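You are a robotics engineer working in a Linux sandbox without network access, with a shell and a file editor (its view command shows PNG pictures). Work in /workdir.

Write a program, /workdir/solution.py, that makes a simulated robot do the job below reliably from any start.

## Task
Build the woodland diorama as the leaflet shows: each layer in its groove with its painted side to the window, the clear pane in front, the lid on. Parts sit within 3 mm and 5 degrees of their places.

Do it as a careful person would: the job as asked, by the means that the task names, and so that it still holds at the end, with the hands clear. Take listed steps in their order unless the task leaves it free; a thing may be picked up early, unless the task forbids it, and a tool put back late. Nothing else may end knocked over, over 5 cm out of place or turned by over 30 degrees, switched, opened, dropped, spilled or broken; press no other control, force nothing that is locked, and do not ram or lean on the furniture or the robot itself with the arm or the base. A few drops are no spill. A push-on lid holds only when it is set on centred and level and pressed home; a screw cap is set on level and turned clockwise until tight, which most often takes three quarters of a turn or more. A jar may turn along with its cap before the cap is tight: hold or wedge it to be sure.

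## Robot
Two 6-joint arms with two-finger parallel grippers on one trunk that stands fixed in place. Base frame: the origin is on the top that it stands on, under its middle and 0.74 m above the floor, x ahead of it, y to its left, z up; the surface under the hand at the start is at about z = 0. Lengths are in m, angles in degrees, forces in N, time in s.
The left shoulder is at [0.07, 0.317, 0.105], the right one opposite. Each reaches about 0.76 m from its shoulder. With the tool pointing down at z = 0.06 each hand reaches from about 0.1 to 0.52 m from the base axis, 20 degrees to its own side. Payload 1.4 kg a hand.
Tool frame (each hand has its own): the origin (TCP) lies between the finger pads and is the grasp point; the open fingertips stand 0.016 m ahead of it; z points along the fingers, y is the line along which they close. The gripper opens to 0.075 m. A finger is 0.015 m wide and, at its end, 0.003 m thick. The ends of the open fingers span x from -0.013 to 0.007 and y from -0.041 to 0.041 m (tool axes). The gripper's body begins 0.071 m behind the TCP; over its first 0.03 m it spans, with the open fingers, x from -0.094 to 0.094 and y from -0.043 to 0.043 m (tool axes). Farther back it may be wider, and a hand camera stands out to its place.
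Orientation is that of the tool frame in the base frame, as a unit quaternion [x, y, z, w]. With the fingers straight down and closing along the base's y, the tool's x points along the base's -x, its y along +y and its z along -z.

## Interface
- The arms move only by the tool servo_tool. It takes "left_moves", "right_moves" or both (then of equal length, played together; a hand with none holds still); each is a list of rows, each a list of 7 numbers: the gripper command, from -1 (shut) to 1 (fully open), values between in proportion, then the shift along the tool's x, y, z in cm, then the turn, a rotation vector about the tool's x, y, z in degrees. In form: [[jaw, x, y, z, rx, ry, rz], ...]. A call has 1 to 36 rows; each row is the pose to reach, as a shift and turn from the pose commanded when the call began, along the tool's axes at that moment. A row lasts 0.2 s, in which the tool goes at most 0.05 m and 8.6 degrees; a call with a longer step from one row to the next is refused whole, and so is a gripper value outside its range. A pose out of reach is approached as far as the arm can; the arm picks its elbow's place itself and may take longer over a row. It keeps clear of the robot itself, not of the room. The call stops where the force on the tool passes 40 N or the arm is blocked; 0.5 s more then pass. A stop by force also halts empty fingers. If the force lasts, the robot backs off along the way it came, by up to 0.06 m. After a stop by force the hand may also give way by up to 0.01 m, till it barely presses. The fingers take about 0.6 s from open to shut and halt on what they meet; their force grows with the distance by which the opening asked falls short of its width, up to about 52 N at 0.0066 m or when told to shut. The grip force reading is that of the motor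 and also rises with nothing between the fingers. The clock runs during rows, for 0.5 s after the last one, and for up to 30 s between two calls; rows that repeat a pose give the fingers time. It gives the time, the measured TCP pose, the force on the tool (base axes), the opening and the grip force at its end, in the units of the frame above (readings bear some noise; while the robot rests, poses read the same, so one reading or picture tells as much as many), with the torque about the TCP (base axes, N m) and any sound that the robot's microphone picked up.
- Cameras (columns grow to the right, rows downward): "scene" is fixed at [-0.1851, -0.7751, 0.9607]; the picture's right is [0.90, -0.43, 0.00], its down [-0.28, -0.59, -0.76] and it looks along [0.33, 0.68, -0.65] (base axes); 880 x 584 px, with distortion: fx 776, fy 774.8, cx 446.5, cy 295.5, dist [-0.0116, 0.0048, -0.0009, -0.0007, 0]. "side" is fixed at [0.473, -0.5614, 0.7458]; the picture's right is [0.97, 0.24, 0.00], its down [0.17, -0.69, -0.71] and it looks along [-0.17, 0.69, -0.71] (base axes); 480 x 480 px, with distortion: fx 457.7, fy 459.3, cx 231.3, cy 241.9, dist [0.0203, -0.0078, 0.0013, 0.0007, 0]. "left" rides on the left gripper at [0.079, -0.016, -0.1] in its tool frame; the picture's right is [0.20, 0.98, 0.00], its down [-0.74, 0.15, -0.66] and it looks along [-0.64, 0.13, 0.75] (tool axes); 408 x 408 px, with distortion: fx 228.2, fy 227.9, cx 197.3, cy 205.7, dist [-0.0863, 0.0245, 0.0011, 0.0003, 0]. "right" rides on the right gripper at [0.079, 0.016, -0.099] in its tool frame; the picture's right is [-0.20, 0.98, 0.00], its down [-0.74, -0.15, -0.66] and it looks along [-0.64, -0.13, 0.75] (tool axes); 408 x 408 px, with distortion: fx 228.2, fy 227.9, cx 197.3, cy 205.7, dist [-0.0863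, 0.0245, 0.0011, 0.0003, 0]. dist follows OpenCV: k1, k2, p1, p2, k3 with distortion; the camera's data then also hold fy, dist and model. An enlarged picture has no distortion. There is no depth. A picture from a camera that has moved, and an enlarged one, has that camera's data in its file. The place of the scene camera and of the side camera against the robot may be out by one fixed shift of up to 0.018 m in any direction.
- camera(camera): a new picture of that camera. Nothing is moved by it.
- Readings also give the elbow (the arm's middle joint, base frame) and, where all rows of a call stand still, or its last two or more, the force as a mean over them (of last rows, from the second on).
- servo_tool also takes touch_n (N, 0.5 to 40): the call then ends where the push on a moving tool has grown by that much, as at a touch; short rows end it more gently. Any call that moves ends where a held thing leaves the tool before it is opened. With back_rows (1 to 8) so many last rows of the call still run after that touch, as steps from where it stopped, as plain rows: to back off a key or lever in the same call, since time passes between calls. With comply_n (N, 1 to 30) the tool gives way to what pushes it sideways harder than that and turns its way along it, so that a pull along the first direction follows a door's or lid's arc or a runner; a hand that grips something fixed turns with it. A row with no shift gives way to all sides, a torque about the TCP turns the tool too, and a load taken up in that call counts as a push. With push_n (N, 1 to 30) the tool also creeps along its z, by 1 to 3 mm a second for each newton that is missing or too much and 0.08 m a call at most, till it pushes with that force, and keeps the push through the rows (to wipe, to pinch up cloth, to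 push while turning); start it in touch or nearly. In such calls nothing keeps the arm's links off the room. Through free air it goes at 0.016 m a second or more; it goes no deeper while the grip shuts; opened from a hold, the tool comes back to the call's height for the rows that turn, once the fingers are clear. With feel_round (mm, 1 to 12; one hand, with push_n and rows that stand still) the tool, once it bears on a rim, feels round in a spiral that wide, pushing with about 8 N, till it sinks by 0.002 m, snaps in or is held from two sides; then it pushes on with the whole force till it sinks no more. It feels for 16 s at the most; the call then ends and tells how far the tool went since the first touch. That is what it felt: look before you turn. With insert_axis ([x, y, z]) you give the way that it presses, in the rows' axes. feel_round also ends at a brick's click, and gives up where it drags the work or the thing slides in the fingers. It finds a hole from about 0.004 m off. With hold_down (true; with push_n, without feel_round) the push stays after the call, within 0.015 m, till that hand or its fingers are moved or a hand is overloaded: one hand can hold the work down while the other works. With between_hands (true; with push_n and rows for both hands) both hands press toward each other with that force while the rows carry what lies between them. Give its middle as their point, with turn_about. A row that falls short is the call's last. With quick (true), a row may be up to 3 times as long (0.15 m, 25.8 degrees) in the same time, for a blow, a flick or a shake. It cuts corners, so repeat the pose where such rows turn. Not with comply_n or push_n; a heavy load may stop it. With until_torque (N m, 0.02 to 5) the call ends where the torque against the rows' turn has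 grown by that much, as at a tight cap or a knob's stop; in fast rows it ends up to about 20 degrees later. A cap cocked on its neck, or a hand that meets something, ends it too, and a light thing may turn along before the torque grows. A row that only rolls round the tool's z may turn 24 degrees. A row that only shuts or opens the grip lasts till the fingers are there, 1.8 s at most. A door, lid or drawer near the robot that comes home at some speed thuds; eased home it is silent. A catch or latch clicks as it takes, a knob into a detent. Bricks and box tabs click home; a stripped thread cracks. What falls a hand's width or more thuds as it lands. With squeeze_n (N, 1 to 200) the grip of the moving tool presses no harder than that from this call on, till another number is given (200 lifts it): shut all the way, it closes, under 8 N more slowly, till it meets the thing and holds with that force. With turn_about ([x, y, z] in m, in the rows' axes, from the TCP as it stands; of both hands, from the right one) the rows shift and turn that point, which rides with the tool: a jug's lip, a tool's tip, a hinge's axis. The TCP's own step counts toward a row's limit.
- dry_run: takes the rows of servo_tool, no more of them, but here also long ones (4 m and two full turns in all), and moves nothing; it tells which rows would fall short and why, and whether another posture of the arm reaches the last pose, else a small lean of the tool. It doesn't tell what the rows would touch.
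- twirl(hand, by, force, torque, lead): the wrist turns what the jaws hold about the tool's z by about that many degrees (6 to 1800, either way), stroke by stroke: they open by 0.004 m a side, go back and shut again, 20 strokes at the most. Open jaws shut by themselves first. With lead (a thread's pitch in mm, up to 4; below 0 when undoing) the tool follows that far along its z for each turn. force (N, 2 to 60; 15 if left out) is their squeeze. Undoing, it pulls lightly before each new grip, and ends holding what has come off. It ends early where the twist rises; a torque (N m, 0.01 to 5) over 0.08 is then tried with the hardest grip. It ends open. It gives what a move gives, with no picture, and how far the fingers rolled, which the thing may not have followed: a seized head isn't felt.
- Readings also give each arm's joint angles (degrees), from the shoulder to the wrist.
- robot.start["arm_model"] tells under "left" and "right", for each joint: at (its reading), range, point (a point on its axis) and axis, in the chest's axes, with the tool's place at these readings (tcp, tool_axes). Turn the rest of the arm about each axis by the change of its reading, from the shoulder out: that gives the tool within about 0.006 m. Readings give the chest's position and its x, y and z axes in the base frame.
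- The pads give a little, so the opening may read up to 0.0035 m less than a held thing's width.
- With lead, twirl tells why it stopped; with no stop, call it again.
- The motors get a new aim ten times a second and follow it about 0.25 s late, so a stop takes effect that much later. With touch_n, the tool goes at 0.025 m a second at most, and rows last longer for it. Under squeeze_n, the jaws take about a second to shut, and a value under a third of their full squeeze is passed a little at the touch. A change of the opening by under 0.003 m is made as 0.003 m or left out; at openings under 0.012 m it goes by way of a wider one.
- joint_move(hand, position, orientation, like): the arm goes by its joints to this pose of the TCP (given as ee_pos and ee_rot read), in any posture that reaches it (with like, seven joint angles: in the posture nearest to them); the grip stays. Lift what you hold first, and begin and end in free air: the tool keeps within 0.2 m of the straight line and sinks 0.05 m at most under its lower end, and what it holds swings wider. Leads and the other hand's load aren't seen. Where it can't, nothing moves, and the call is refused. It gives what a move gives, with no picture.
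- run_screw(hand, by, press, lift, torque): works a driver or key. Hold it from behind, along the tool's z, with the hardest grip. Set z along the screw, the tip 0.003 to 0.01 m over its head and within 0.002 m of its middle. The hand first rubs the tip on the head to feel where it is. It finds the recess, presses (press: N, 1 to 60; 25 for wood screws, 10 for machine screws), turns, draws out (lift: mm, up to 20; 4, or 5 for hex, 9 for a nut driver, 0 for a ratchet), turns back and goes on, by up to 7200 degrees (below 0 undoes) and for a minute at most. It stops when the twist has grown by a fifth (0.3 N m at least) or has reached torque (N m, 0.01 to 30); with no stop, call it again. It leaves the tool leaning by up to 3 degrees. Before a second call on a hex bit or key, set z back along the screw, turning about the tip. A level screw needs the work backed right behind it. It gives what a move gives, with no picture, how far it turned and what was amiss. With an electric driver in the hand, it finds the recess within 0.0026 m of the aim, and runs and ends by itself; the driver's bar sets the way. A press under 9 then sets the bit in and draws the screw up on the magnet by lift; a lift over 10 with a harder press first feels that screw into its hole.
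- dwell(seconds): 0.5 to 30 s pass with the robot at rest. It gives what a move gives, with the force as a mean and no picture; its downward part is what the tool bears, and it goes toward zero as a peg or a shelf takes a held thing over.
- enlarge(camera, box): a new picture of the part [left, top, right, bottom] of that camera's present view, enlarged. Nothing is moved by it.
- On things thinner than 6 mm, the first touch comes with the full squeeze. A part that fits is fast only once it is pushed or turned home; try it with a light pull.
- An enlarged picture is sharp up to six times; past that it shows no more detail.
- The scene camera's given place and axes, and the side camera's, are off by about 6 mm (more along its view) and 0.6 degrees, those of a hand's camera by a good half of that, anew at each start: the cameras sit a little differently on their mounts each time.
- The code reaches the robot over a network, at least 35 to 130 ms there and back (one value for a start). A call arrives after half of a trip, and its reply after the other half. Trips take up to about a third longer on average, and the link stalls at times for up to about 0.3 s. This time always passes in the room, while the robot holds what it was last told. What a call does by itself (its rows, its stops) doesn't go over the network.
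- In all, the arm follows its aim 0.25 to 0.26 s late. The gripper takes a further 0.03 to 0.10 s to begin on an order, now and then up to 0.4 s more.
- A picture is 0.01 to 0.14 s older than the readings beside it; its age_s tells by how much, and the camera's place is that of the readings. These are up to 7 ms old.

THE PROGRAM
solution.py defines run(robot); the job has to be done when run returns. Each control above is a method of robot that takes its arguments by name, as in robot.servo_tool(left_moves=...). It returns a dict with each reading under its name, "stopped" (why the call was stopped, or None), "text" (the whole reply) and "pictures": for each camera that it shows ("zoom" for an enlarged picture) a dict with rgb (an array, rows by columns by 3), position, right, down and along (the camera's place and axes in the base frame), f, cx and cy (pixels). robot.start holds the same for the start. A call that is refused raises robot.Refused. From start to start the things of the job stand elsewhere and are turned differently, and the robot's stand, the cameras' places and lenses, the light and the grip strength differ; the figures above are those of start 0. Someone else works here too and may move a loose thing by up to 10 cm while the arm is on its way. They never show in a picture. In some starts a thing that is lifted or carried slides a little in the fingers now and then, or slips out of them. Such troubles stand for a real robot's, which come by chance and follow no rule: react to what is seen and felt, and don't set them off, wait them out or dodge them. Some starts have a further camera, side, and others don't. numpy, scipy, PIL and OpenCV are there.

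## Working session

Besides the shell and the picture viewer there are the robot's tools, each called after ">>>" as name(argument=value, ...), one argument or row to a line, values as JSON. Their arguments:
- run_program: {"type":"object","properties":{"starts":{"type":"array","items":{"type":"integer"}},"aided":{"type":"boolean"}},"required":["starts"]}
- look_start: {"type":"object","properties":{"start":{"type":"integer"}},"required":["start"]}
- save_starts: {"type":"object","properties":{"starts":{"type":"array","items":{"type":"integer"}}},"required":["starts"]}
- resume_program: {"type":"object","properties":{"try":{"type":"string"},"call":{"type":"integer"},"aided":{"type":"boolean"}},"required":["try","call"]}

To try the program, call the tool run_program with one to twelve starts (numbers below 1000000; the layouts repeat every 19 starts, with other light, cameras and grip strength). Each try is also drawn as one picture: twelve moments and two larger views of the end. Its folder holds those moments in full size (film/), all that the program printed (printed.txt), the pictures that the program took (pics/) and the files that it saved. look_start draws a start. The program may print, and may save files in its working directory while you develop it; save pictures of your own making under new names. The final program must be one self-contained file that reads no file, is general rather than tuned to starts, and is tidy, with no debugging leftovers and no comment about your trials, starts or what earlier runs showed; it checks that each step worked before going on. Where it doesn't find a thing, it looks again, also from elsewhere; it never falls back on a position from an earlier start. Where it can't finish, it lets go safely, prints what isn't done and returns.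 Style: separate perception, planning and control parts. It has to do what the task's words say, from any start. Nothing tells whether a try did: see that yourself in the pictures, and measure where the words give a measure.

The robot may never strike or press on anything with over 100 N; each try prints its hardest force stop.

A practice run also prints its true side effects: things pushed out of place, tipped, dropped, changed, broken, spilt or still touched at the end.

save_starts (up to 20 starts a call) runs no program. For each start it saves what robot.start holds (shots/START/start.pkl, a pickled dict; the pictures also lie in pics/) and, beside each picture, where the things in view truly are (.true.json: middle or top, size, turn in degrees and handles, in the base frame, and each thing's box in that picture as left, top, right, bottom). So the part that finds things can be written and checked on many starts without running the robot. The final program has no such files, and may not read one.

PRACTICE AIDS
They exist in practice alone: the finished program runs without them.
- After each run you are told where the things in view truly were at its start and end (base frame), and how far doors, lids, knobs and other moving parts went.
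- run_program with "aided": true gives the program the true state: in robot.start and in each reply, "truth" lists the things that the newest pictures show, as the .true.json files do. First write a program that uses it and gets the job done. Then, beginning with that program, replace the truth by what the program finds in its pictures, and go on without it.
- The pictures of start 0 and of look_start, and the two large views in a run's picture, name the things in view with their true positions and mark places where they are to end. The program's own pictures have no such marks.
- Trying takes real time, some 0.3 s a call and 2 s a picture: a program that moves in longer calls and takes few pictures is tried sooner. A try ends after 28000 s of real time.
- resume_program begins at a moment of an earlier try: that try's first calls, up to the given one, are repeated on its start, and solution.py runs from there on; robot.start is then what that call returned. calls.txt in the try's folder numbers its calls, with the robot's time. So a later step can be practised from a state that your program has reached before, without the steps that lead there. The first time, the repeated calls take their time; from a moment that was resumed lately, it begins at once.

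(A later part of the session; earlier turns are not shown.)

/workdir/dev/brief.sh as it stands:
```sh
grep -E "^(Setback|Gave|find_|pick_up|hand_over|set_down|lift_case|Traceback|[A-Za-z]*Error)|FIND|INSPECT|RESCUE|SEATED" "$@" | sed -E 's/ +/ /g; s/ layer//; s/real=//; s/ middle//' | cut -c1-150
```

>>> run_program(
  starts=[7,8,9,10,11,12,13,14],
)

```text
start 7: the program ran to its end; ended at 678 s after 294 calls; force stops 0; side effects: dio bough is still touched; picture: runs/035_start7/film.png
truly, at the start (base frame, m): diorama case middle [0.283, -0.258, 0.062], turned -82.0 degrees; blue sky layer middle [0.248, 0.076, 0.058], turned -81.0 degrees; purple mountain layer middle [0.115, 0.055, 0.058], turned -81.0 degrees; teal hill layer middle [0.186, -0.538, 0.058], turned -89.0 degrees; green fir layer middle [0.337, 0.091, 0.058], turned -81.0 degrees; yellow fence layer middle [0.204, 0.069, 0.058], turned -81.0 degrees; red toadstool layer middle [0.293, 0.083, 0.058], turned -81.0 degrees; black bough layer middle [0.159, 0.062, 0.058], turned -81.0 degrees; clear pane middle [0.144, -0.539, 0.058], turned -89.0 degrees; skylight lid middle [0.308, -0.536, 0.036], turned -89.0 degrees; diorama leaflet middle [0.525, -0.24, 0.133], turned -90.0 degrees; ledger paper pad middle [0.53, 0.26, 0.006], turned -93.0 degrees; layer rack middle [0.227, 0.073, 0.014], turned -81.0 degrees; lid board middle [0.266, -0.537, 0.014], turned -89.0 degrees; floral paper pad middle [0.53, -0.625, 0.006], turned -88.0 degrees
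truly, at the end (base frame, m): diorama case middle [0.283, -0.258, 0.062], turned -82.0 degrees; blue sky layer middle [0.247, 0.083, 0.058], turned -81.0 degrees; purple mountain layer middle [0.115, 0.055, 0.058], turned -81.0 degrees; teal hill layer middle [0.186, -0.538, 0.058], turned -89.0 degrees; green fir layer middle [0.293, -0.257, 0.072], turned -82.0 degrees; yellow fence layer middle [0.204, 0.069, 0.058], turned -81.0 degrees; red toadstool layer middle [0.293, 0.083, 0.058], turned -81.0 degrees; black bough layer middle [0.088, 0.187, 0.046], turned 178.0 degrees; clear pane middle [0.144, -0.539, 0.058], turned -89.0 degrees; skylight lid middle [0.283, -0.258, 0.125], turned -82.0 degrees; diorama leaflet middle [0.525, -0.24, 0.133], turned -90.0 degrees; ledger paper pad middle [0.53, 0.26, 0.006], turned -93.0 degrees; lid board middle [0.266, -0.537, 0.014], turned -89.0 degrees; layer rack middle [0.227, 0.073, 0.014], turned -81.0 degrees; floral paper pad middle [0.53, -0.625, 0.006], turned -88.0 degrees
done=3 real=1139 cpu=210 calls=294 DROP gree. | DROP blac. | black layer is not where it was expected. | black layer is not where it was expected. | black layer is not where it was expected. | black layer is not where it was expected. | Gave up | DROP lid.

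start 8: the program ran to its end; ended at 728 s after 355 calls; force stops 2, the hardest at 51 N; side effects: none; picture: runs/035_start8/film.png
truly, at the start (base frame, m): diorama case middle [0.4, 0.101, 0.062], turned -98.0 degrees; blue sky layer middle [0.318, 0.417, 0.058], turned -110.0 degrees; purple mountain layer middle [0.191, 0.464, 0.058], turned -110.0 degrees; teal hill layer middle [0.263, -0.216, 0.058], turned -93.0 degrees; green fir layer middle [0.402, 0.386, 0.058], turned -110.0 degrees; yellow fence layer middle [0.276, 0.433, 0.058], turned -110.0 degrees; red toadstool layer middle [0.36, 0.401, 0.058], turned -110.0 degrees; black bough layer middle [0.234, 0.448, 0.058], turned -110.0 degrees; clear pane middle [0.221, -0.214, 0.058], turned -93.0 degrees; skylight lid middle [0.385, -0.222, 0.036], turned -93.0 degrees; lid board middle [0.343, -0.22, 0.014], turned -93.0 degrees; layer rack middle [0.297, 0.425, 0.014], turned -110.0 degrees; floral paper pad middle [0.63, -0.325, 0.006], turned -88.0 degrees; door lever middle [-0.111, 0.772, 0.281], turned to -0.0 degrees (shut 0.0, open 40.0); diorama leaflet middle [0.63, 0.077, 0.133], turned -90.0 degrees
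truly, at the end (base frame, m): diorama case middle [0.4, 0.102, 0.062], turned -97.0 degrees; blue sky layer middle [0.343, 0.648, 0.002], turned 69.0 degrees; purple mountain layer middle [0.196, 0.461, 0.058], turned -111.0 degrees; teal hill layer middle [0.263, -0.216, 0.058], turned -93.0 degrees; green fir layer middle [0.41, 0.1, 0.072], turned -97.0 degrees; yellow fence layer middle [0.28, 0.428, 0.058], turned -111.0 degrees; red toadstool layer middle [0.18, 0.003, 0.002], turned -134.0 degrees; black bough layer middle [0.238, 0.444, 0.058], turned -111.0 degrees; clear pane middle [0.221, -0.214, 0.058], turned -93.0 degrees; skylight lid middle [0.385, -0.222, 0.036], turned -93.0 degrees; layer rack middle [0.302, 0.42, 0.014], turned -111.0 degrees; lid board middle [0.343, -0.22, 0.014], turned -93.0 degrees; floral paper pad middle [0.63, -0.325, 0.006], turned -88.0 degrees; diorama leaflet middle [0.63, 0.077, 0.133], turned -90.0 degrees; ledger paper pad middle [0.634, 0.579, 0.006], turned -93.0 degrees
truly, parts that move: door lever turns from 0 (shut) to 40 (open) degrees: -0 at the start, -0 to -0 on the way, -0 at the end
done=3 real=1079 cpu=189 calls=355  it was expected. | blue layer is not where it was expected. | blue layer is not where it was expected. | Gave up | DROP gree. | stopped in row 12 (left hand): force on tool passed its limi | stopped in row 13 (left hand): force on tool passed its limi | green layer caught on rim. | green layer caught on rim. | Gave up | no grip takes lid to its place. | no grip takes lid to its place. | no grip takes lid to its place. | no grip takes lid to its place. | no grip takes lid to its place. | Gave up

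start 9: the program ran to its end; ended at 807 s after 347 calls; force stops 0; side effects: none; picture: runs/035_start9/film.png
truly, at the start (base frame, m): diorama case middle [0.342, -0.234, 0.062], turned -84.0 degrees; blue sky layer middle [0.277, 0.084, 0.058], turned -71.0 degrees; purple mountain layer middle [0.15, 0.04, 0.058], turned -71.0 degrees; teal hill layer middle [0.202, -0.495, 0.058], turned -85.0 degrees; green fir layer middle [0.362, 0.114, 0.058], turned -71.0 degrees; yellow fence layer middle [0.235, 0.07, 0.058], turned -71.0 degrees; red toadstool layer middle [0.32, 0.099, 0.058], turned -71.0 degrees; black bough layer middle [0.192, 0.055, 0.058], turned -71.0 degrees; clear pane middle [0.16, -0.499, 0.058], turned -85.0 degrees; skylight lid middle [0.323, -0.485, 0.036], turned -85.0 degrees; lid board middle [0.281, -0.489, 0.014], turned -85.0 degrees; ledger paper pad middle [0.58, 0.31, 0.006], turned -93.0 degrees; layer rack middle [0.256, 0.077, 0.014], turned -71.0 degrees; floral paper pad middle [0.58, -0.575, 0.006], turned -88.0 degrees
truly, at the end (base frame, m): diorama case middle [0.342, -0.234, 0.062], turned -84.0 degrees; blue sky layer middle [0.324, 0.094, 0.058], turned -71.0 degrees; purple mountain layer middle [0.159, 0.043, 0.058], turned -71.0 degrees; teal hill layer middle [0.202, -0.495, 0.058], turned -85.0 degrees; green fir layer middle [0.371, 0.117, 0.058], turned -71.0 degrees; yellow fence layer middle [0.332, -0.236, 0.072], turned -84.0 degrees; red toadstool layer middle [0.329, 0.101, 0.058], turned -71.0 degrees; black bough layer middle [0.202, 0.057, 0.058], turned -71.0 degrees; clear pane middle [0.16, -0.499, 0.058], turned -85.0 degrees; skylight lid middle [0.323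, -0.485, 0.036], turned -85.0 degrees; lid board middle [0.281, -0.489, 0.014], turned -85.0 degrees; ledger paper pad middle [0.58, 0.31, 0.006], turned -93.0 degrees; diorama leaflet middle [0.56, -0.162, 0.133], turned -90.0 degrees; layer rack middle [0.266, 0.08, 0.014], turned -71.0 degrees; floral paper pad middle [0.58, -0.575, 0.006], turned -88.0 degrees
done=3 real=1104 cpu=227 calls=347 DROP blue. | blue layer sticks in rack. | blue layer sticks in rack. | blue layer sticks in rack. | blue layer sticks in rack. | Gave up | DROP blue. | red layer is not where it was expected. | fingers missed red layer. | red layer is not where it was expected. | red layer is not where it was expected. | red layer is not where it was expected. | Gave up

start 10: the program ran to its end; ended at 736 s after 363 calls; force stops 0; side effects: none; picture: runs/035_start10/film.png
truly, at the start (base frame, m): diorama case middle [0.373, 0.131, 0.062], turned -104.0 degrees; blue sky layer middle [0.336, 0.366, 0.058], turned -95.0 degrees; purple mountain layer middle [0.201, 0.378, 0.058], turned -95.0 degrees; teal hill layer middle [0.258, -0.214, 0.058], turned -111.0 degrees; green fir layer middle [0.425, 0.358, 0.058], turned -95.0 degrees; yellow fence layer middle [0.291, 0.37, 0.058], turned -95.0 degrees; red toadstool layer middle [0.38, 0.362, 0.058], turned -95.0 degrees; black bough layer middle [0.246, 0.374, 0.058], turned -95.0 degrees; clear pane middle [0.219, -0.199, 0.058], turned -111.0 degrees; skylight lid middle [0.372, -0.259, 0.036], turned -111.0 degrees; lid board middle [0.333, -0.243, 0.014], turned -111.0 degrees; layer rack middle [0.314, 0.368, 0.014], turned -95.0 degrees; floral paper pad middle [0.63, -0.325, 0.006], turned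 -88.0 degrees; door lever middle [-0.111, 0.772, 0.281], turned to -0.0 degrees (shut 0.0, open 40.0)
truly, at the end (base frame, m): diorama case middle [0.373, 0.131, 0.062], turned -104.0 degrees; blue sky layer middle [0.441, 0.114, 0.072], turned -104.0 degrees; purple mountain layer middle [0.203, 0.378, 0.058], turned -95.0 degrees; teal hill layer middle [0.258, -0.214, 0.058], turned -111.0 degrees; green fir layer middle [0.383, 0.128, 0.072], turned -104.0 degrees; yellow fence layer middle [0.364, 0.133, 0.072], turned -104.0 degrees; red toadstool layer middle [0.382, 0.363, 0.058], turned -95.0 degrees; black bough layer middle [0.247, 0.375, 0.058], turned -95.0 degrees; clear pane middle [0.219, -0.199, 0.058], turned -111.0 degrees; skylight lid middle [0.372, -0.259, 0.036], turned -111.0 degrees; layer rack middle [0.315, 0.369, 0.014], turned -95.0 degrees; lid board middle [0.333, -0.243, 0.014], turned -111.0 degrees; diorama leaflet middle [0.608, 0.179, 0.133], turned -91.0 degrees; floral paper pad middle [0.63, -0.325, 0.006], turned -88.0 degrees; ledger paper pad middle [0.63, 0.56, 0.006], turned -93.0 degrees
truly, parts that move: door lever turns from 0 (shut) to 40 (open) degrees: -0 at the start, -0 to -0 on the way, -0 at the end
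done=3 real=1018 cpu=138 calls=363 DROP blue. | DROP gree. | green layer caught on rim. | DROP yell.

start 11: the program ran to its end; ended at 1038 s after 429 calls; force stops 0; side effects: none; picture: runs/035_start11/film.png
truly, at the start (base frame, m): diorama case middle [0.244, -0.216, 0.062], turned -79.0 degrees; blue sky layer middle [0.283, 0.09, 0.058], turned -81.0 degrees; purple mountain layer middle [0.149, 0.069, 0.058], turned -81.0 degrees; teal hill layer middle [0.193, -0.479, 0.058], turned -104.0 degrees; green fir layer middle [0.372, 0.104, 0.058], turned -81.0 degrees; yellow fence layer middle [0.238, 0.083, 0.058], turned -81.0 degrees; red toadstool layer middle [0.327, 0.097, 0.058], turned -81.0 degrees; black bough layer middle [0.194, 0.076, 0.058], turned -81.0 degrees; clear pane middle [0.152, -0.468, 0.058], turned -104.0 degrees; skylight lid middle [0.311, -0.509, 0.036], turned -104.0 degrees; diorama leaflet middle [0.564, -0.155, 0.133], turned -86.0 degrees; ledger paper pad middle [0.58, 0.31, 0.006], turned -93.0 degrees; lid board middle [0.27, -0.499, 0.014], turned -104.0 degrees; layer rack middle [0.261, 0.086, 0.014], turned -81.0 degrees; floral paper pad middle [0.58, -0.575, 0.006], turned -88.0 degrees
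truly, at the end (base frame, m): diorama case middle [0.244, -0.216, 0.062], turned -79.0 degrees; blue sky layer middle [0.286, 0.015, 0.04], turned -76.0 degrees; purple mountain layer middle [0.482, 0.16, 0.01], turned -69.0 degrees; teal hill layer middle [0.193, -0.479, 0.058], turned -104.0 degrees; green fir layer middle [0.254, -0.215, 0.072], turned -79.0 degrees; yellow fence layer middle [0.233, 0.054, 0.058], turned -77.0 degrees; red toadstool layer middle [0.321, 0.071, 0.038], turned -76.0 degrees; black bough layer middle [0.188, 0.043, 0.058], turned -77.0 degrees; clear pane middle [0.152, -0.468, 0.058], turned -104.0 degrees; skylight lid middle [0.311, -0.509, 0.036], turned -104.0 degrees; lid board middle [0.27, -0.499, 0.014], turned -104.0 degrees; diorama leaflet middle [0.565, -0.155, 0.133], turned -87.0 degrees; ledger paper pad middle [0.58, 0.31, 0.006], turned -93.0 degrees; layer rack middle [0.257, 0.059, 0.014], turned -77.0 degrees; floral paper pad middle [0.58, -0.575, 0.006], turned -88.0 degrees
truly, parts that move: door lever turns from 0 (shut) to 40 (open) degrees: -0 at the start, -0 to -0 on the way, -0 at the end
done=3 real=1381 cpu=302 calls=429 DROP blue. | blue layer sticks in rack. | blue layer sticks in rack. | blue layer sticks in rack. | blue layer sticks in rack. | Gave up | DROP purp. | purple layer cannot be passed to other hand. | purple layer cannot be passed to other hand. | purple layer cannot be passed to other hand. | purple layer cannot be passed to other hand. | Gave up | DROP gree. | fingers cannot get at green layer. | green layer is not where it was expected.

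start 12: the program ran to its end; ended at 797 s after 373 calls; force stops 0; side effects: none; picture: runs/035_start12/film.png
truly, at the start (base frame, m): diorama case middle [0.256, 0.119, 0.062], turned -105.0 degrees; blue sky layer middle [0.367, 0.404, 0.058], turned -101.0 degrees; purple mountain layer middle [0.234, 0.428, 0.058], turned -101.0 degrees; teal hill layer middle [0.268, -0.198, 0.058], turned -92.0 degrees; green fir layer middle [0.455, 0.387, 0.058], turned -101.0 degrees; yellow fence layer middle [0.323, 0.412, 0.058], turned -101.0 degrees; red toadstool layer middle [0.411, 0.395, 0.058], turned -101.0 degrees; black bough layer middle [0.279, 0.42, 0.058], turned -101.0 degrees; clear pane middle [0.226, -0.197, 0.058], turned -92.0 degrees; skylight lid middle [0.39, -0.203, 0.036], turned -92.0 degrees; lid board middle [0.348, -0.201, 0.014], turned -92.0 degrees; layer rack middle [0.345, 0.408, 0.014], turned -101.0 degrees; floral paper pad middle [0.63, -0.325, 0.006], turned -88.0 degrees; door lever middle [-0.111, 0.772, 0.281], turned to -0.0 degrees (shut 0.0, open 40.0); diorama leaflet middle [0.627, 0.084, 0.133], turned -90.0 degrees
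truly, at the end (base frame, m): diorama case middle [0.256, 0.119, 0.062], turned -105.0 degrees; blue sky layer middle [0.367, 0.404, 0.058], turned -101.0 degrees; purple mountain layer middle [0.305, 0.107, 0.072], turned -105.0 degrees; teal hill layer middle [0.268, -0.198, 0.058], turned -92.0 degrees; green fir layer middle [0.265, 0.115, 0.072], turned -105.0 degrees; yellow fence layer middle [0.325, 0.424, 0.058], turned -101.0 degrees; red toadstool layer middle [0.226, 0.126, 0.072], turned -105.0 degrees; black bough layer middle [0.279, 0.42, 0.058], turned -101.0 degrees; clear pane middle [0.226, -0.197, 0.058], turned -92.0 degrees; skylight lid middle [0.39, -0.203, 0.036], turned -92.0 degrees; layer rack middle [0.345, 0.408, 0.014], turned -101.0 degrees; lid board middle [0.348, -0.201, 0.014], turned -92.0 degrees; floral paper pad middle [0.63, -0.325, 0.006], turned -88.0 degrees; diorama leaflet middle [0.627, 0.084, 0.133], turned -90.0 degrees; ledger paper pad middle [0.63, 0.56, 0.006], turned -93.0 degrees
truly, parts that move: door lever turns from 0 (shut) to 40 (open) degrees: -0 at the start, -0 to -0 on the way, -0 at the end
done=3 real=1098 cpu=167 calls=373 DROP purp. | DROP gree. | DROP red . | stopped in row 10 (left hand): held thing left tool; command

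start 13: the program ran to its end; ended at 725 s after 333 calls; force stops 0; side effects: none; picture: runs/035_start13/film.png
truly, at the start (base frame, m): diorama case middle [0.389, 0.129, 0.062], turned -115.0 degrees; blue sky layer middle [0.338, 0.425, 0.058], turned -69.0 degrees; purple mountain layer middle [0.212, 0.376, 0.058], turned -69.0 degrees; teal hill layer middle [0.279, -0.213, 0.058], turned -91.0 degrees; green fir layer middle [0.422, 0.458, 0.058], turned -69.0 degrees; yellow fence layer middle [0.296, 0.409, 0.058], turned -69.0 degrees; red toadstool layer middle [0.38, 0.442, 0.058], turned -69.0 degrees; black bough layer middle [0.254, 0.393, 0.058], turned -69.0 degrees; clear pane middle [0.237, -0.212, 0.058], turned -91.0 degrees; skylight lid middle [0.401, -0.215, 0.036], turned -91.0 degrees; lid board middle [0.359, -0.214, 0.014], turned -91.0 degrees; layer rack middle [0.318, 0.417, 0.014], turned -69.0 degrees; floral paper pad middle [0.63, -0.325, 0.006], turned -88.0 degrees; door lever middle [-0.111, 0.772, 0.281], turned to -0.0 degrees (shut 0.0, open 40.0); diorama leaflet middle [0.625, 0.06, 0.133], turned -90.0 degrees
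truly, at the end (base frame, m): diorama case middle [0.389, 0.129, 0.062], turned -115.0 degrees; blue sky layer middle [0.452, 0.099, 0.072], turned -115.0 degrees; purple mountain layer middle [0.248, 0.377, 0.058], turned -69.0 degrees; teal hill layer middle [0.279, -0.213, 0.058], turned -91.0 degrees; green fir layer middle [0.424, 0.44, 0.058], turned -70.0 degrees; yellow fence layer middle [0.331, 0.41, 0.058], turned -69.0 degrees; red toadstool layer middle [0.414, 0.442, 0.058], turned -69.0 degrees; black bough layer middle [0.287, 0.393, 0.058], turned -69.0 degrees; clear pane middle [0.237, -0.212, 0.058], turned -91.0 degrees; skylight lid middle [0.388, 0.129, 0.125], turned -115.0 degrees; layer rack middle [0.353, 0.418, 0.014], turned -69.0 degrees; lid board middle [0.359, -0.214, 0.014], turned -91.0 degrees; floral paper pad middle [0.63, -0.325, 0.006], turned -88.0 degrees; ledger paper pad middle [0.63, 0.56, 0.006], turned -93.0 degrees; diorama leaflet middle [0.625, 0.06, 0.133], turned -90.0 degrees
truly, parts that move: door lever turns from 0 (shut) to 40 (open) degrees: -0 at the start, -0 to -0 on the way, -0 at the end
done=3 real=969 cpu=156 calls=333 DROP blue. | DROP gree. | green layer sticks in rack. | green layer sticks in rack. | green layer sticks in rack. | green layer sticks in rack. | Gave up | DROP lid.

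start 14: the program ran to its end; ended at 651 s after 292 calls; force stops 0; side effects: none; picture: runs/035_start14/film.png
truly, at the start (base frame, m): diorama case middle [0.324, 0.108, 0.062], turned -63.0 degrees; blue sky layer middle [0.384, 0.378, 0.058], turned -88.0 degrees; purple mountain layer middle [0.249, 0.372, 0.058], turned -88.0 degrees; teal hill layer middle [0.239, -0.238, 0.058], turned -95.0 degrees; green fir layer middle [0.474, 0.382, 0.058], turned -88.0 degrees; yellow fence layer middle [0.339, 0.376, 0.058], turned -88.0 degrees; red toadstool layer middle [0.429, 0.38, 0.058], turned -88.0 degrees; black bough layer middle [0.294, 0.374, 0.058], turned -88.0 degrees; clear pane middle [0.197, -0.234, 0.058], turned -95.0 degrees; skylight lid middle [0.36, -0.25, 0.036], turned -95.0 degrees; lid board middle [0.318, -0.246, 0.014], turned -95.0 degrees; floral paper pad middle [0.63, -0.325, 0.006], turned -88.0 degrees; layer rack middle [0.362, 0.377, 0.014], turned -88.0 degrees; door lever middle [-0.111, 0.772, 0.281], turned to -0.0 degrees (shut 0.0, open 40.0); diorama leaflet middle [0.624, 0.04, 0.133], turned -93.0 degrees
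truly, at the end (base frame, m): diorama case middle [0.324, 0.108, 0.062], turned -63.0 degrees; blue sky layer middle [0.46, 0.176, 0.002], turned -68.0 degrees; purple mountain layer middle [0.249, 0.372, 0.058], turned -88.0 degrees; teal hill layer middle [0.351, 0.122, 0.072], turned -63.0 degrees; green fir layer middle [0.473, 0.382, 0.058], turned -88.0 degrees; yellow fence layer middle [0.339, 0.376, 0.058], turned -88.0 degrees; red toadstool layer middle [0.297, 0.094, 0.072], turned -63.0 degrees; black bough layer middle [0.294, 0.374, 0.058], turned -88.0 degrees; clear pane middle [0.197, -0.234, 0.058], turned -95.0 degrees; skylight lid middle [0.36, -0.25, 0.036], turned -95.0 degrees; layer rack middle [0.362, 0.377, 0.014], turned -88.0 degrees; lid board middle [0.318, -0.246, 0.014], turned -95.0 degrees; floral paper pad middle [0.63, -0.325, 0.006], turned -88.0 degrees; ledger paper pad middle [0.63, 0.56, 0.006], turned -93.0 degrees; diorama leaflet middle [0.625, 0.04, 0.133], turned -93.0 degrees
truly, parts that move: door lever turns from 0 (shut) to 40 (open) degrees: -0 at the start, -0 to -0 on the way, -0 at the end
done=3 real=868 cpu=179 calls=292 DROP blue. | fingers cannot get at blue layer. | fingers cannot get at blue layer. | fingers cannot get at blue layer. | fingers cannot get at blue layer. | Gave up | DROP teal. | DROP red .
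```

```bash
cd /workdir; awk '/DROP/{f=1} f' runs/035_start13/debug.txt | awk '/DROP gree/{f=1} f' | grep -v "fit#.* \(case\|board\|leaflet\)" | sed -E 's/lag \[[^]]*\] //; s/ +/ /g' | cut -c1-150 | sed -n 14,75p
```

```text
 fit#180 side rack 0.72 n980 c0.79/1252 [ 0.1 -0.3 -0.1 0. 0. 0. ]
 FIND#3 green layer OnGround 4 score 0.15 middle [407. 434.4 57.9] y [0.93, 0.33, 0.16] z [-0.14, -0.06, 0.99]
 call142 left rows12 strain 2.1 F [0.1, 0.0, 0.6] w 0.0 
 fit#184 left rack 0.62 n853 c0.79/1154 [-1.2 1.9 -0.6 0.2 0.1 0.2]
 call144 left rows8 strain 2.1 F [1.2, 1.0, 1.8] w 0.0 
 fit#188 left rack 0.71 n981 c0.82/1090 [ 0.4 -2.2 -0.1 -0.2 0. 0. ]
 fit#192 scene rack 0.72 n642 c0.87/1263 [ 0. 0.1 -0.2 -0.1 0. 0. ]
 fit#196 side rack 0.70 n631 c0.81/900 [ 0.2 0.1 -0.1 -0.1 0. -0.1]
 FIND#4 green layer OnGround 8 score 0.20 middle [406.7 434.5 57.7] y [0.93, 0.34, 0.15] z [-0.14, -0.05, 0.99]
 fit#199 scene green layer 0.84 n66 c0.45/47 [ 1.5 0.2 -1.1 0.2 0. -0.1]
 fit#200 side green layer 0.81 n71 c0.50/71 [ 0.4 -0.3 0.1 0. -0.1 -0.1]
 RESCUE 1.4 left open0.024 tip[30 0 76] pitch0 p0 lift[1 0 6]
pick_up ['green layer'] t=305.1 real=494 call=149
 call150 right rows22 strain 4.4 F [-1.7, -1.3, -0.3] w 0.0 
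 call151 left rows2 strain 1.1 F [1.3, 1.2, 1.3] w 0.0241 
 call152 left rows9 strain 2.0 F [-1.7, -1.0, -0.3] w 0.0241 
 fit#201 left green layer 0.77 n157 c0.87/165 [ 2.9 -0.7 -0.5 -0.2 -0.2 -0.1]
 fit#202 right green layer 0.83 n38 c0.36/49 [-2.4 0. 0.3 0.1 0. -0.2]
 call155 left rows7 strain 1.5 F [-0.1, -0.8, 1.0] w 0.0241 
 fit#203 left green layer 0.77 n157 c0.82/179 [-0.3 -0.2 0.2 0.1 -0.1 0.2]
 fit#204 right green layer 0.82 n38 c0.36/24 [ 0. 0.3 -0.1 0.1 0. 0. ]
 settled 0.7 in 0
 call158 left rows12 strain 1.5 F [0.8, -0.7, 1.3] w 0.0241 
 settled 0.9 in 0
 call159 left rows2 strain 6.0 F [-1.1, -0.2, 5.5] w 0.009 
 call160 left rows17 strain 3.7 F [0.8, 0.4, -5.1] w 0.009 
 fit#205 left rack 0.14 n844 c0.55/1071 [-0.8 1.4 -0.2 0. 0. 0.1]
 fit#206 right rack 0.13 n323 c0.24/554 [-0.3 -0.1 -0.4 0. -0.1 0.6]
 fit#207 scene rack 0.16 n461 c0.27/1041 [-0.5 0.5 0. 0. 0. 0.1]
 fit#208 side rack 0.12 n600 c0.21/874 [ 0. -1.3 0. 0. 0. 0.7]
 call165 left rows16 strain 3.3 F [2.7, -0.9, 7.0] w 0.0096 
 call166 left rows2 strain 2.2 F [0.2, 0.1, 1.7] w 0.0255 
 call167 left rows8 strain 2.6 F [-0.1, 0.5, -0.2] w 0.0255 
Setback: the green layer sticks in the rack.
take_stock ['green layer'] t=349.4 real=533 call=167
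find_fallen ['green layer'] t=349.4 real=533 call=167
 call168 left rows21 strain 1.7 F [0.9, 0.7, 1.7] w 0.0255 
 call169 left rows2 strain 1.7 F [0.0, -0.4, -0.1] w 0.0 
 call170 right rows21 strain 2.9 F [1.8, 0.1, 2.2] w 0.0 
 call171 right rows2 strain 2.7 F [2.2, -0.1, 1.1] w 0.0 
search_site ['green layer'] t=361.2 real=541 call=171
 call172 left rows30 strain 2.0 F [0.0, -0.5, -0.1] w 0.0 
 fit#210 left rack 0.66 n1143 c0.73/1229 [ 2.4 7.8 0.6 0.3 0. -0.2]
 call174 left rows16 strain 2.5 F [-0.1, 0.8, -0.7] w 0.0 
 fit#214 left rack 0.62 n1192 c0.70/1248 [ 1.5 1.6 -0.2 0. 0. -0.2]
 fit#218 scene rack 0.64 n672 c0.82/1346 [ 0.5 0.5 -0.2 -0.1 0. 0. ]
 fit#222 side rack 0.66 n980 c0.74/1267 [ 0.1 0.1 -0.1 0. 0. -0.1]
 FIND#5 green layer OnGround 4 score 0.19 middle [411.5 430.9 57.4] y [0.93, 0.36, 0.07] z [-0.06, -0.04, 1.0]
 call178 left rows9 strain 1.8 F [1.3, 0.5, 0.1] w 0.0 
 fit#226 left rack 0.61 n640 c0.74/982 [ 1.4 -0.9 -0.9 -0.2 -0.2 0. ]
 call180 left rows9 strain 3.0 F [-2.1, -1.2, -0.2] w 0.0 
 fit#230 left rack 0.61 n816 c0.69/1190 [ 0.2 0.6 0.4 0.1 0. -0.2]
 fit#234 scene rack 0.61 n649 c0.82/1301 [ 0.1 0.1 -0.2 -0.1 0. 0. ]
 fit#238 side rack 0.58 n641 c0.74/940 [ 0.1 0.2 -0.2 -0.1 0. -0.1]
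 FIND#6 green layer OnGround 8 score 0.18 middle [412. 430.6 58.2] y [0.93, 0.36, 0.07] z [0.06, 0.05, -1.0]
 fit#241 left green layer 0.76 n103 c0.73/197 [ 0.1 -1. -0.9 -1.2 -1.5 1.2]
 fit#242 scene green layer 0.76 n75 c0.50/69 [-1.2 0.2 1.9 0. -0.1 0.1]
 RESCUE 1.9 left open0.024 tip[17 0 23] pitch5 p0 lift[1 0 9]
pick_up ['green layer'] t=384.2 real=596 call=185
 call186 right rows28 strain 3.8 F [-1.4, -1.9, 0.0] w 0.0 
 call187 left rows2 strain 3.0 F [-1.2, -0.1, -1.3] w 0.0241 
 call188 left rows8 strain 2.9 F [-1.3, -1.3, -1.3] w 0.0241 
```

```bash
cd /workdir; for s in 7 8 11; do echo == $s; sh dev/brief.sh runs/035_start$s/debug.txt | grep -v "^find_fallen\|SEATED" | sed -E 's/ t=[0-9.]+ [0-9]+//; s/OnGround //' | cut -c1-125 | head -48; done
```

```text
== 7
 INSPECT [-1.3 -3.1 0. 0. 0. 0.1]
Setback: DROP gree.
 FIND#0 green 4 score 0.08 [ 225.7 -100.3 1.6] y [0.01, -0.01, 1.0] z [-0.36, 0.93, 0.01]
 FIND#1 green 8 score 0.10 [ 224.9 -100.4 1.7] y [0.0, -0.0, 1.0] z [-0.37, 0.93, 0.0]
 RESCUE 3.6 left open0.042 tip[42 -3 87] pitch0 p3 lift[ 0 0 13]
pick_up ['green'] call=54
find_in_fingers ['green', 'left'] call=66
 FIND#2 green InFingers 5 score 0.15 [231.4 97.7 414.3] y [0.01, 0.99, -0.11] z [-0.54, 0.1, 0.84] [ 1.6 -2.1 -2.6 0.7 -0.7 -
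hand_over ['green'] call=79
hand_over ['green'] call=94
Setback: DROP blac.
 FIND#3 black 4 score 0.03 [ 2.9 494.3 9.8] y [0.12, 0.03, -0.99] z [0.97, -0.2, 0.11]
 FIND#4 black 8 score 0.03 [ 0.8 416. 49.6] y [0.05, 0.93, 0.36] z [0.08, 0.36, -0.93]
 FIND#5 black 12 score 0.03 [ 3.1 420.8 53.6] y [0.12, 0.98, -0.15] z [0.05, 0.15, 0.99]
 FIND#6 black 4 score 0.06 [-95. 421.2 72.4] y [-0.67, 0.73, -0.1] z [0.74, 0.65, -0.17]
 FIND#7 black 8 score 0.06 [-96. 415.6 71.4] y [-0.67, 0.74, -0.07] z [0.74, 0.66, -0.12]
Setback: the black is not where it was expected.
 FIND#8 black 4 score 0.10 [ 7.5 438.2 49.3] y [0.1, 0.9, -0.43] z [0.13, 0.42, 0.9]
 FIND#9 black 8 score 0.10 [ 7.1 436.5 46.7] y [0.09, 0.84, -0.53] z [0.15, 0.52, 0.84]
Setback: the black is not where it was expected.
 FIND#10 black 4 score 0.07 [-95. 422.8 74.4] y [0.9, 0.34, -0.28] z [0.43, -0.83, 0.36]
 FIND#11 black 8 score 0.10 [-11.1 445.2 68.2] y [-0.24, 0.96, -0.15] z [0.97, 0.23, -0.1]
 FIND#12 black 12 score 0.10 [ 13. 454.2 47.8] y [0.09, 0.88, -0.47] z [0.09, 0.46, 0.88]
Setback: the black is not where it was expected.
 FIND#13 black 4 score 0.09 [ 0.5 493.5 12.6] y [0.14, 0.06, -0.99] z [0.98, -0.17, 0.13]
 FIND#14 black 8 score 0.08 [ 4.4 490.1 10. ] y [0.16, -0.03, -0.99] z [-0.95, 0.25, -0.17]
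Setback: the black is not where it was expected.
Gave up black
Setback: DROP lid.
 FIND#15 lid 4 score 0.46 [ 316. -534.1 34.5] y [1.0, 0.05, -0.01] z [0.01, -0.0, 1.0]
 FIND#16 lid 8 score 0.42 [ 316.2 -533.8 34.7] y [-1.0, -0.04, 0.01] z [0.01, -0.0, 1.0]
== 8
 INSPECT [-0.4 1.1 0. 0. 0. -0.5]
Setback: DROP blue.
 FIND#0 blue 4 score 0.03 [576.3 495. 11.2] y [0.08, -0.06, -0.99] z [0.99, -0.09, 0.09]
 FIND#1 blue 8 score 0.07 [588.8 480. 7.8] y [-0.01, -0.11, -0.99] z [0.06, 0.99, -0.11]
 RESCUE 9.4 left open0.024 tip[11 0 9] pitch48 p0 lift[ 0 0 13]
pick_up ['blue'] call=55
Setback: the fingers missed the blue.
 FIND#2 blue 4 score 0.11 [579.9 516.4 9.9] y [0.06, -0.05, -1.0] z [0.99, -0.08, 0.07]
 FIND#3 blue 8 score 0.11 [632.9 555.3 7.9] y [0.05, -0.03, 1.0] z [-1.0, 0.04, 0.05]
 FIND#4 blue 12 score 0.11 [632.6 555.1 9.2] y [0.05, -0.05, 1.0] z [1.0, -0.04, -0.05]
 RESCUE 7.4 left open0.024 tip[-9 0 10] pitch31 p0 lift[-1 0 13]
pick_up ['blue'] call=95
Setback: the blue is not where it was expected.
 FIND#5 blue 4 score 0.14 [631.9 551.7 9.1] y [-0.05, -0.04, -1.0] z [-1.0, 0.08, 0.05]
 FIND#6 blue 8 score 0.12 [632.8 551.3 7.9] y [-0.05, -0.02, -1.0] z [-1.0, 0.07, 0.05]
Setback: the blue is not where it was expected.
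 FIND#7 blue 4 score 0.11 [632.4 553.2 7.4] y [0.04, 0.03, 1.0] z [1.0, -0.06, -0.04]
 FIND#8 blue 8 score 0.12 [632.7 554.1 7.1] y [0.04, 0.02, 1.0] z [1.0, -0.05, -0.04]
 RESCUE 9.6 left open0.024 tip[4 0 6] pitch26 p0 lift[-1 0 13]
pick_up ['blue'] call=137
Setback: the blue is not where it was expected.
Gave up blue
Setback: DROP gree.
 FIND#9 green 4 score 0.15 [366.4 376.3 57.7] y [0.89, -0.34, 0.29] z [-0.28, 0.07, 0.96]
 FIND#10 green 8 score 0.17 [367. 378.2 58.1] y [0.88, -0.36, 0.3] z [-0.29, 0.09, 0.95]
 RESCUE 1.0 left open0.024 tip[ 2 0 79] pitch0 p0 lift[ 0 0 13]
pick_up ['green'] call=177
find_in_fingers ['green', 'left'] call=192
 FIND#11 green InFingers 5 score 0.19 [244.3 121.6 302.8] y [-0.13, -0.94, 0.31] z [-0.9, 0.25, 0.37] [ 8.1 4.9 1.7 0.8 -4.8 
hand_over ['green'] call=204
hand_over ['green'] call=218
Setback: stopped in row 12 (left hand): the force on the tool passed its limit at 49 N (the readings are from after the stop)
find_in_fingers ['green', 'left'] call=255
 FIND#12 green InFingers 5 score 0.15 [423. 128.2 386.5] y [-0.38, -0.89, 0.26] z [-0.62, 0.03, -0.79] [-22.6 -0.7 -15.8 -1.3
Setback: stopped in row 13 (left hand): the force on the tool passed its limit at 51 N (the readings are from after the stop)
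find_in_fingers ['green', 'left'] call=288
 FIND#13 green InFingers 5 score 0.10 [263.7 137.8 232.8] y [-0.3, -0.85, 0.43] z [-0.85, 0.03, -0.53] [-25. -0.8 26.7 1.3 16
Setback: the green caught on the rim.
Setback: the green caught on the rim.
Gave up green
Setback: no grip takes the lid to its place.
Setback: no grip takes the lid to its place.
Setback: no grip takes the lid to its place.
Setback: no grip takes the lid to its place.
Setback: no grip takes the lid to its place.
Gave up lid
set_down ['green'] call=348
== 11
 INSPECT [ 2.1 -5.6 0. 0. 0. -0.1]
Setback: DROP blue.
 FIND#0 blue 4 score 0.28 [327.2 58.5 56.7] y [0.96, 0.15, -0.23] z [0.22, 0.05, 0.97]
 FIND#1 blue 8 score 0.25 [328. 56.8 57.4] y [0.96, 0.13, -0.23] z [0.23, 0.03, 0.97]
 RESCUE 1.8 left open0.024 tip[26 0 83] pitch0 p0 lift[-1 0 6]
pick_up ['blue'] call=54
Setback: the blue sticks in the rack.
 FIND#2 blue 4 score 0.26 [336.4 17.5 57. ] y [0.98, 0.2, -0.06] z [0.06, 0.01, 1.0]
 FIND#3 blue 8 score 0.25 [336.7 19.5 56.7] y [0.97, 0.21, -0.08] z [0.08, 0.02, 1.0]
 RESCUE 1.0 left open0.024 tip[ 7 0 79] pitch0 p0 lift[-1 0 9]
pick_up ['blue'] call=90
Setback: the blue sticks in the rack.
 FIND#4 blue 4 score 0.31 [336.6 14.6 56.9] y [0.98, 0.2, -0.05] z [0.05, 0.02, 1.0]
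 FIND#5 blue 8 score 0.24 [338.2 14. 56.5] y [0.97, 0.2, -0.09] z [0.09, 0.02, 1.0]
 RESCUE 1.5 left open0.024 tip[-43 0 68] pitch0 p0 lift[-2 0 13]
pick_up ['blue'] call=125
Setback: the blue sticks in the rack.
 FIND#6 blue 4 score 0.27 [336.8 15.2 56.6] y [0.98, 0.21, -0.06] z [0.06, 0.01, 1.0]
 FIND#7 blue 8 score 0.25 [337.2 15.5 56.8] y [0.97, 0.21, -0.09] z [0.09, 0.02, 1.0]
 RESCUE 1.0 left open0.024 tip[-42 0 73] pitch0 p0 lift[ 0 0 13]
pick_up ['blue'] call=162
Setback: the blue sticks in the rack.
Gave up blue
Setback: DROP purp.
 FIND#8 purple 4 score 0.07 [ -0. 117.6 3.7] y [-0.01, 0.01, 1.0] z [0.0, 1.0, -0.01]
 FIND#9 purple 8 score -0.00 [333.4 22.6 57.9] y [0.97, 0.21, -0.1] z [-0.11, -0.0, -0.99]
 FIND#10 purple 12 score 0.04 [ 0.4 118.9 2.7] y [0.0, -0.02, 1.0] z [0.0, 1.0, 0.02]
 FIND#11 purple 12 score 0.05 [ 0.1 117.6 3.4] y [-0.0, -0.01, 1.0] z [0.0, 1.0, 0.01]
 RESCUE 3.9 right open0.042 tip[23 -2 87] pitch0 p3 lift[0 0 9]
pick_up ['purple'] call=227
find_in_fingers ['purple', 'right'] call=239
 FIND#12 purple InFingers 5 score 0.19 [281.9 -83.8 398.4] y [-0.06, -0.97, -0.24] z [-0.39, 0.24, -0.89] [ 8. -11.1 -8.4 -2.
hand_over ['purple'] call=253
Setback: the purple cannot be passed to the other hand.
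hand_over ['purple'] call=256
Setback: the purple cannot be passed to the other hand.
hand_over ['purple'] call=259
Setback: the purple cannot be passed to the other hand.
hand_over ['purple'] call=262
Setback: the purple cannot be passed to the other hand.
Gave up purple
Setback: DROP gree.
 FIND#13 green 4 score 0.08 [351.8 77.2 69.3] y [0.87, 0.16, 0.48] z [-0.46, -0.12, 0.88]
 FIND#14 green 8 score 0.10 [353.2 78.3 63.5] y [0.87, 0.18, 0.46] z [0.45, 0.08, -0.89]
Setback: the fingers cannot get at the green.
 FIND#15 green 4 score 0.08 [349.9 77.7 70.9] y [0.86, 0.19, 0.48] z [0.47, 0.1, -0.88]
 FIND#16 green 8 score 0.06 [343.8 112.5 67.7] y [0.87, 0.18, 0.46] z [-0.45, -0.09, 0.89]
Setback: the green is not where it was expected.
```

```bash
cd /workdir; cat dev/common.py | head -50; awk '/pick_up \[.green/{f=1} f' runs/035_start8/debug.txt | grep -v "fit#.* \(board\|leaflet\)" | sed -E 's/lag \[[^]]*\] //; s/ +/ /g; s/ layer//' | cut -c1-130 | awk '/call18[89]|call19[0-2]/ || /^seat/{print} /^seat/{c++} c==1 && n++<16' | head -40
```

```text
import sys,glob,json,pickle,os
def load_src(g,upto=None):
    for f in sorted(glob.glob('/workdir/src/*.py')):
        exec(compile(open(f).read(),f,'exec'),g)
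        if upto and os.path.basename(f).startswith(upto): break
load_src(globals())
np.set_printoptions(precision=4,suppress=True,linewidth=170)
def truth(s):
    T={}
    for f in glob.glob(f'/workdir/shots/{s%19}/pics/*.true.json'):
        for t in json.load(open(f))['things']: T[t['name']]=t
    return T
def tpose(t): return on_table(t['centre'][0],t['centre'][1],t['yaw'])
def start(s): return pickle.load(open(f'/workdir/shots/{s}/start.pkl','rb'))
def loadlog(run): return pickle.load(open(glob.glob(f'/workdir/runs/{run}*/log.pkl')[0],'rb'))
def sheet(ims,cols,out='/workdir/v/a.png',size=None,labels=None):
    ims=[np.ascontiguousarray(i) for i in ims]
    if size: ims=[cv2.resize(i,(int(i.shape[1]*size/i.shape[0]),size),interpolation=cv2.INTER_AREA if i.shape[0]>size else cv2.INTER_CUBIC) for i in ims]
    h=max(i.shape[0] for i in ims); w=max(i.shape[1] for i in ims); rows=-(-len(ims)//cols)
    S=np.zeros((rows*h,cols*w,3),np.uint8)
    for k,i in enumerate(ims):
        i=i.copy(); cv2.putText(i,str(labels[k] if labels else k),(4,16),0,0.55,(255,0,255),2)
        S[k//cols*h:k//cols*h+i.shape[0],k%cols*w:k%cols*w+i.shape[1]]=i
    cv2.imwrite(out,S[:,:,::-1])
def overlay(view,items,k=2):
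    im=cv2.resize((255*(view.rgb/255.)**.8).astype(np.uint8),None,fx=k,fy=k,interpolation=cv2.INTER_CUBIC)
    for px,al,w in items:
        for p,a,c in zip(px,al,w):
            p=(p+.5)*k-.5
            if np.abs(p).max()>1e4: continue
            cv2.line(im,tuple(((p-2*a)*16).astype(int).tolist()),tuple(((p+2*a)*16).astype(int).tolist()),(0,255,0) if c>.5 else (255,0,0),1,cv2.LINE_AA,4)
    return im
def restore(L,snap):
    w=World(L['start']); w.mean=snap['mean'].copy(); w.cov=snap['cov'].astype(float); w.places=dict(snap['places']); w.things={k:Thing(*v) for k,v in snap['things'].items()}
    w.motors=dict(snap['motors']); w.opening=dict(snap['opening']); w.missing=set(snap.get('missing',())); return w
def logview(d):
    p=d['pose']; return View(d['camera'],dict(rgb=cv2.imdecode(d['jpg'],1),right=p[:3,0],down=p[:3,1],along=p[:3,2],position=p[:3,3],f=d['focal'][0],fy=d['focal'][1],cx=d['centre'][0],cy=d['centre'][1],dist=d['dist']),d['cast'])
def drawfit(w,view,name,P,k=1):
    e=Edges(w.sight(view,name),P,np.diag(MODEL_ERROR**2))
    if e.count<8: return overlay(view,[],k)
    e.settle(np.zeros((1,6)),np.zeros(6),np.diag(MODEL_ERROR**-2.)*100)
    return overlay(view,[(e.pixels,e.along,e.sure)],k)
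yaw_of=heading
 call188 left rows3 strain 0.6 F [-2.7, -0.7, -1.2] w 0.024 
 call189 left rows3 strain 1.2 F [1.9, 0.4, 0.8] w 0.024 
 call190 left rows2 strain 2.0 F [0.4, -0.1, 0.7] w 0.0128 
 call191 left rows31 strain 2.6 F [-1.6, -1.1, -2.4] w 0.007 
seat ['green'] t=534.2 real=768 call=235
seat ['green'] t=534.2 real=768 call=235
 call236 right rows18 strain 1.9 F [0.3, 0.3, 1.4] w 0.0224 
 call237 left rows18 strain 2.0 F [-1.6, -0.2, -1.2] w 0.007 
 fit#324 right case 0.75 n363 c0.93/266 [ 1.3 -1.6 -1.8 0. -0.2 0.2]
 fit#325 right green 0.64 n128 c0.28/143 [-3.4 1.7 -1.6 0.3 2.1 -0.5]
 fit#326 left case 0.68 n611 c0.92/207 [ 0.8 2. 1.9 0.3 -0.2 -0.1]
 fit#327 left green 0.75 n147 c0.83/126 [-0.9 1. -0.3 -0.2 0. 0.4]
 off seat [ -4.4 3.1 111.7 8. 2.5 -0.5] in hand [-3.1 0.7 0.2 0.1 2. 0. ]
 call240 left rows12 strain 1.9 F [-1.2, -0.2, 0.0] w 0.007 
 fit#328 right case 0.76 n312 c0.95/253 [0.1 0.1 0. 0. 0. 0. ]
 fit#329 right green 0.56 n157 c0.32/149 [-1.1 0.6 0. 0.1 0.4 0. ]
 fit#330 left case 0.71 n567 c0.87/205 [ 1.2 0.4 0.9 0. -0.2 -0.2]
 fit#331 left green 0.72 n146 c0.72/140 [-0.2 0.2 -0.1 0. 0. 0. ]
 off seat [-2.6 0.4 85.8 4. 0.9 0.1] in hand [-3.3 1. 0.8 0.1 2.1 0. ]
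 call243 left rows3 strain 2.8 F [-1.9, 0.5, -1.5] w 0.007 
 call244 left rows3 strain 3.4 F [-1.7, -0.7, -1.2] w 0.007 
seat ['green'] t=583.9 real=853 call=268
seat ['green'] t=634.0 real=940 call=300
seat ['green'] t=668.4 real=989 call=320
```

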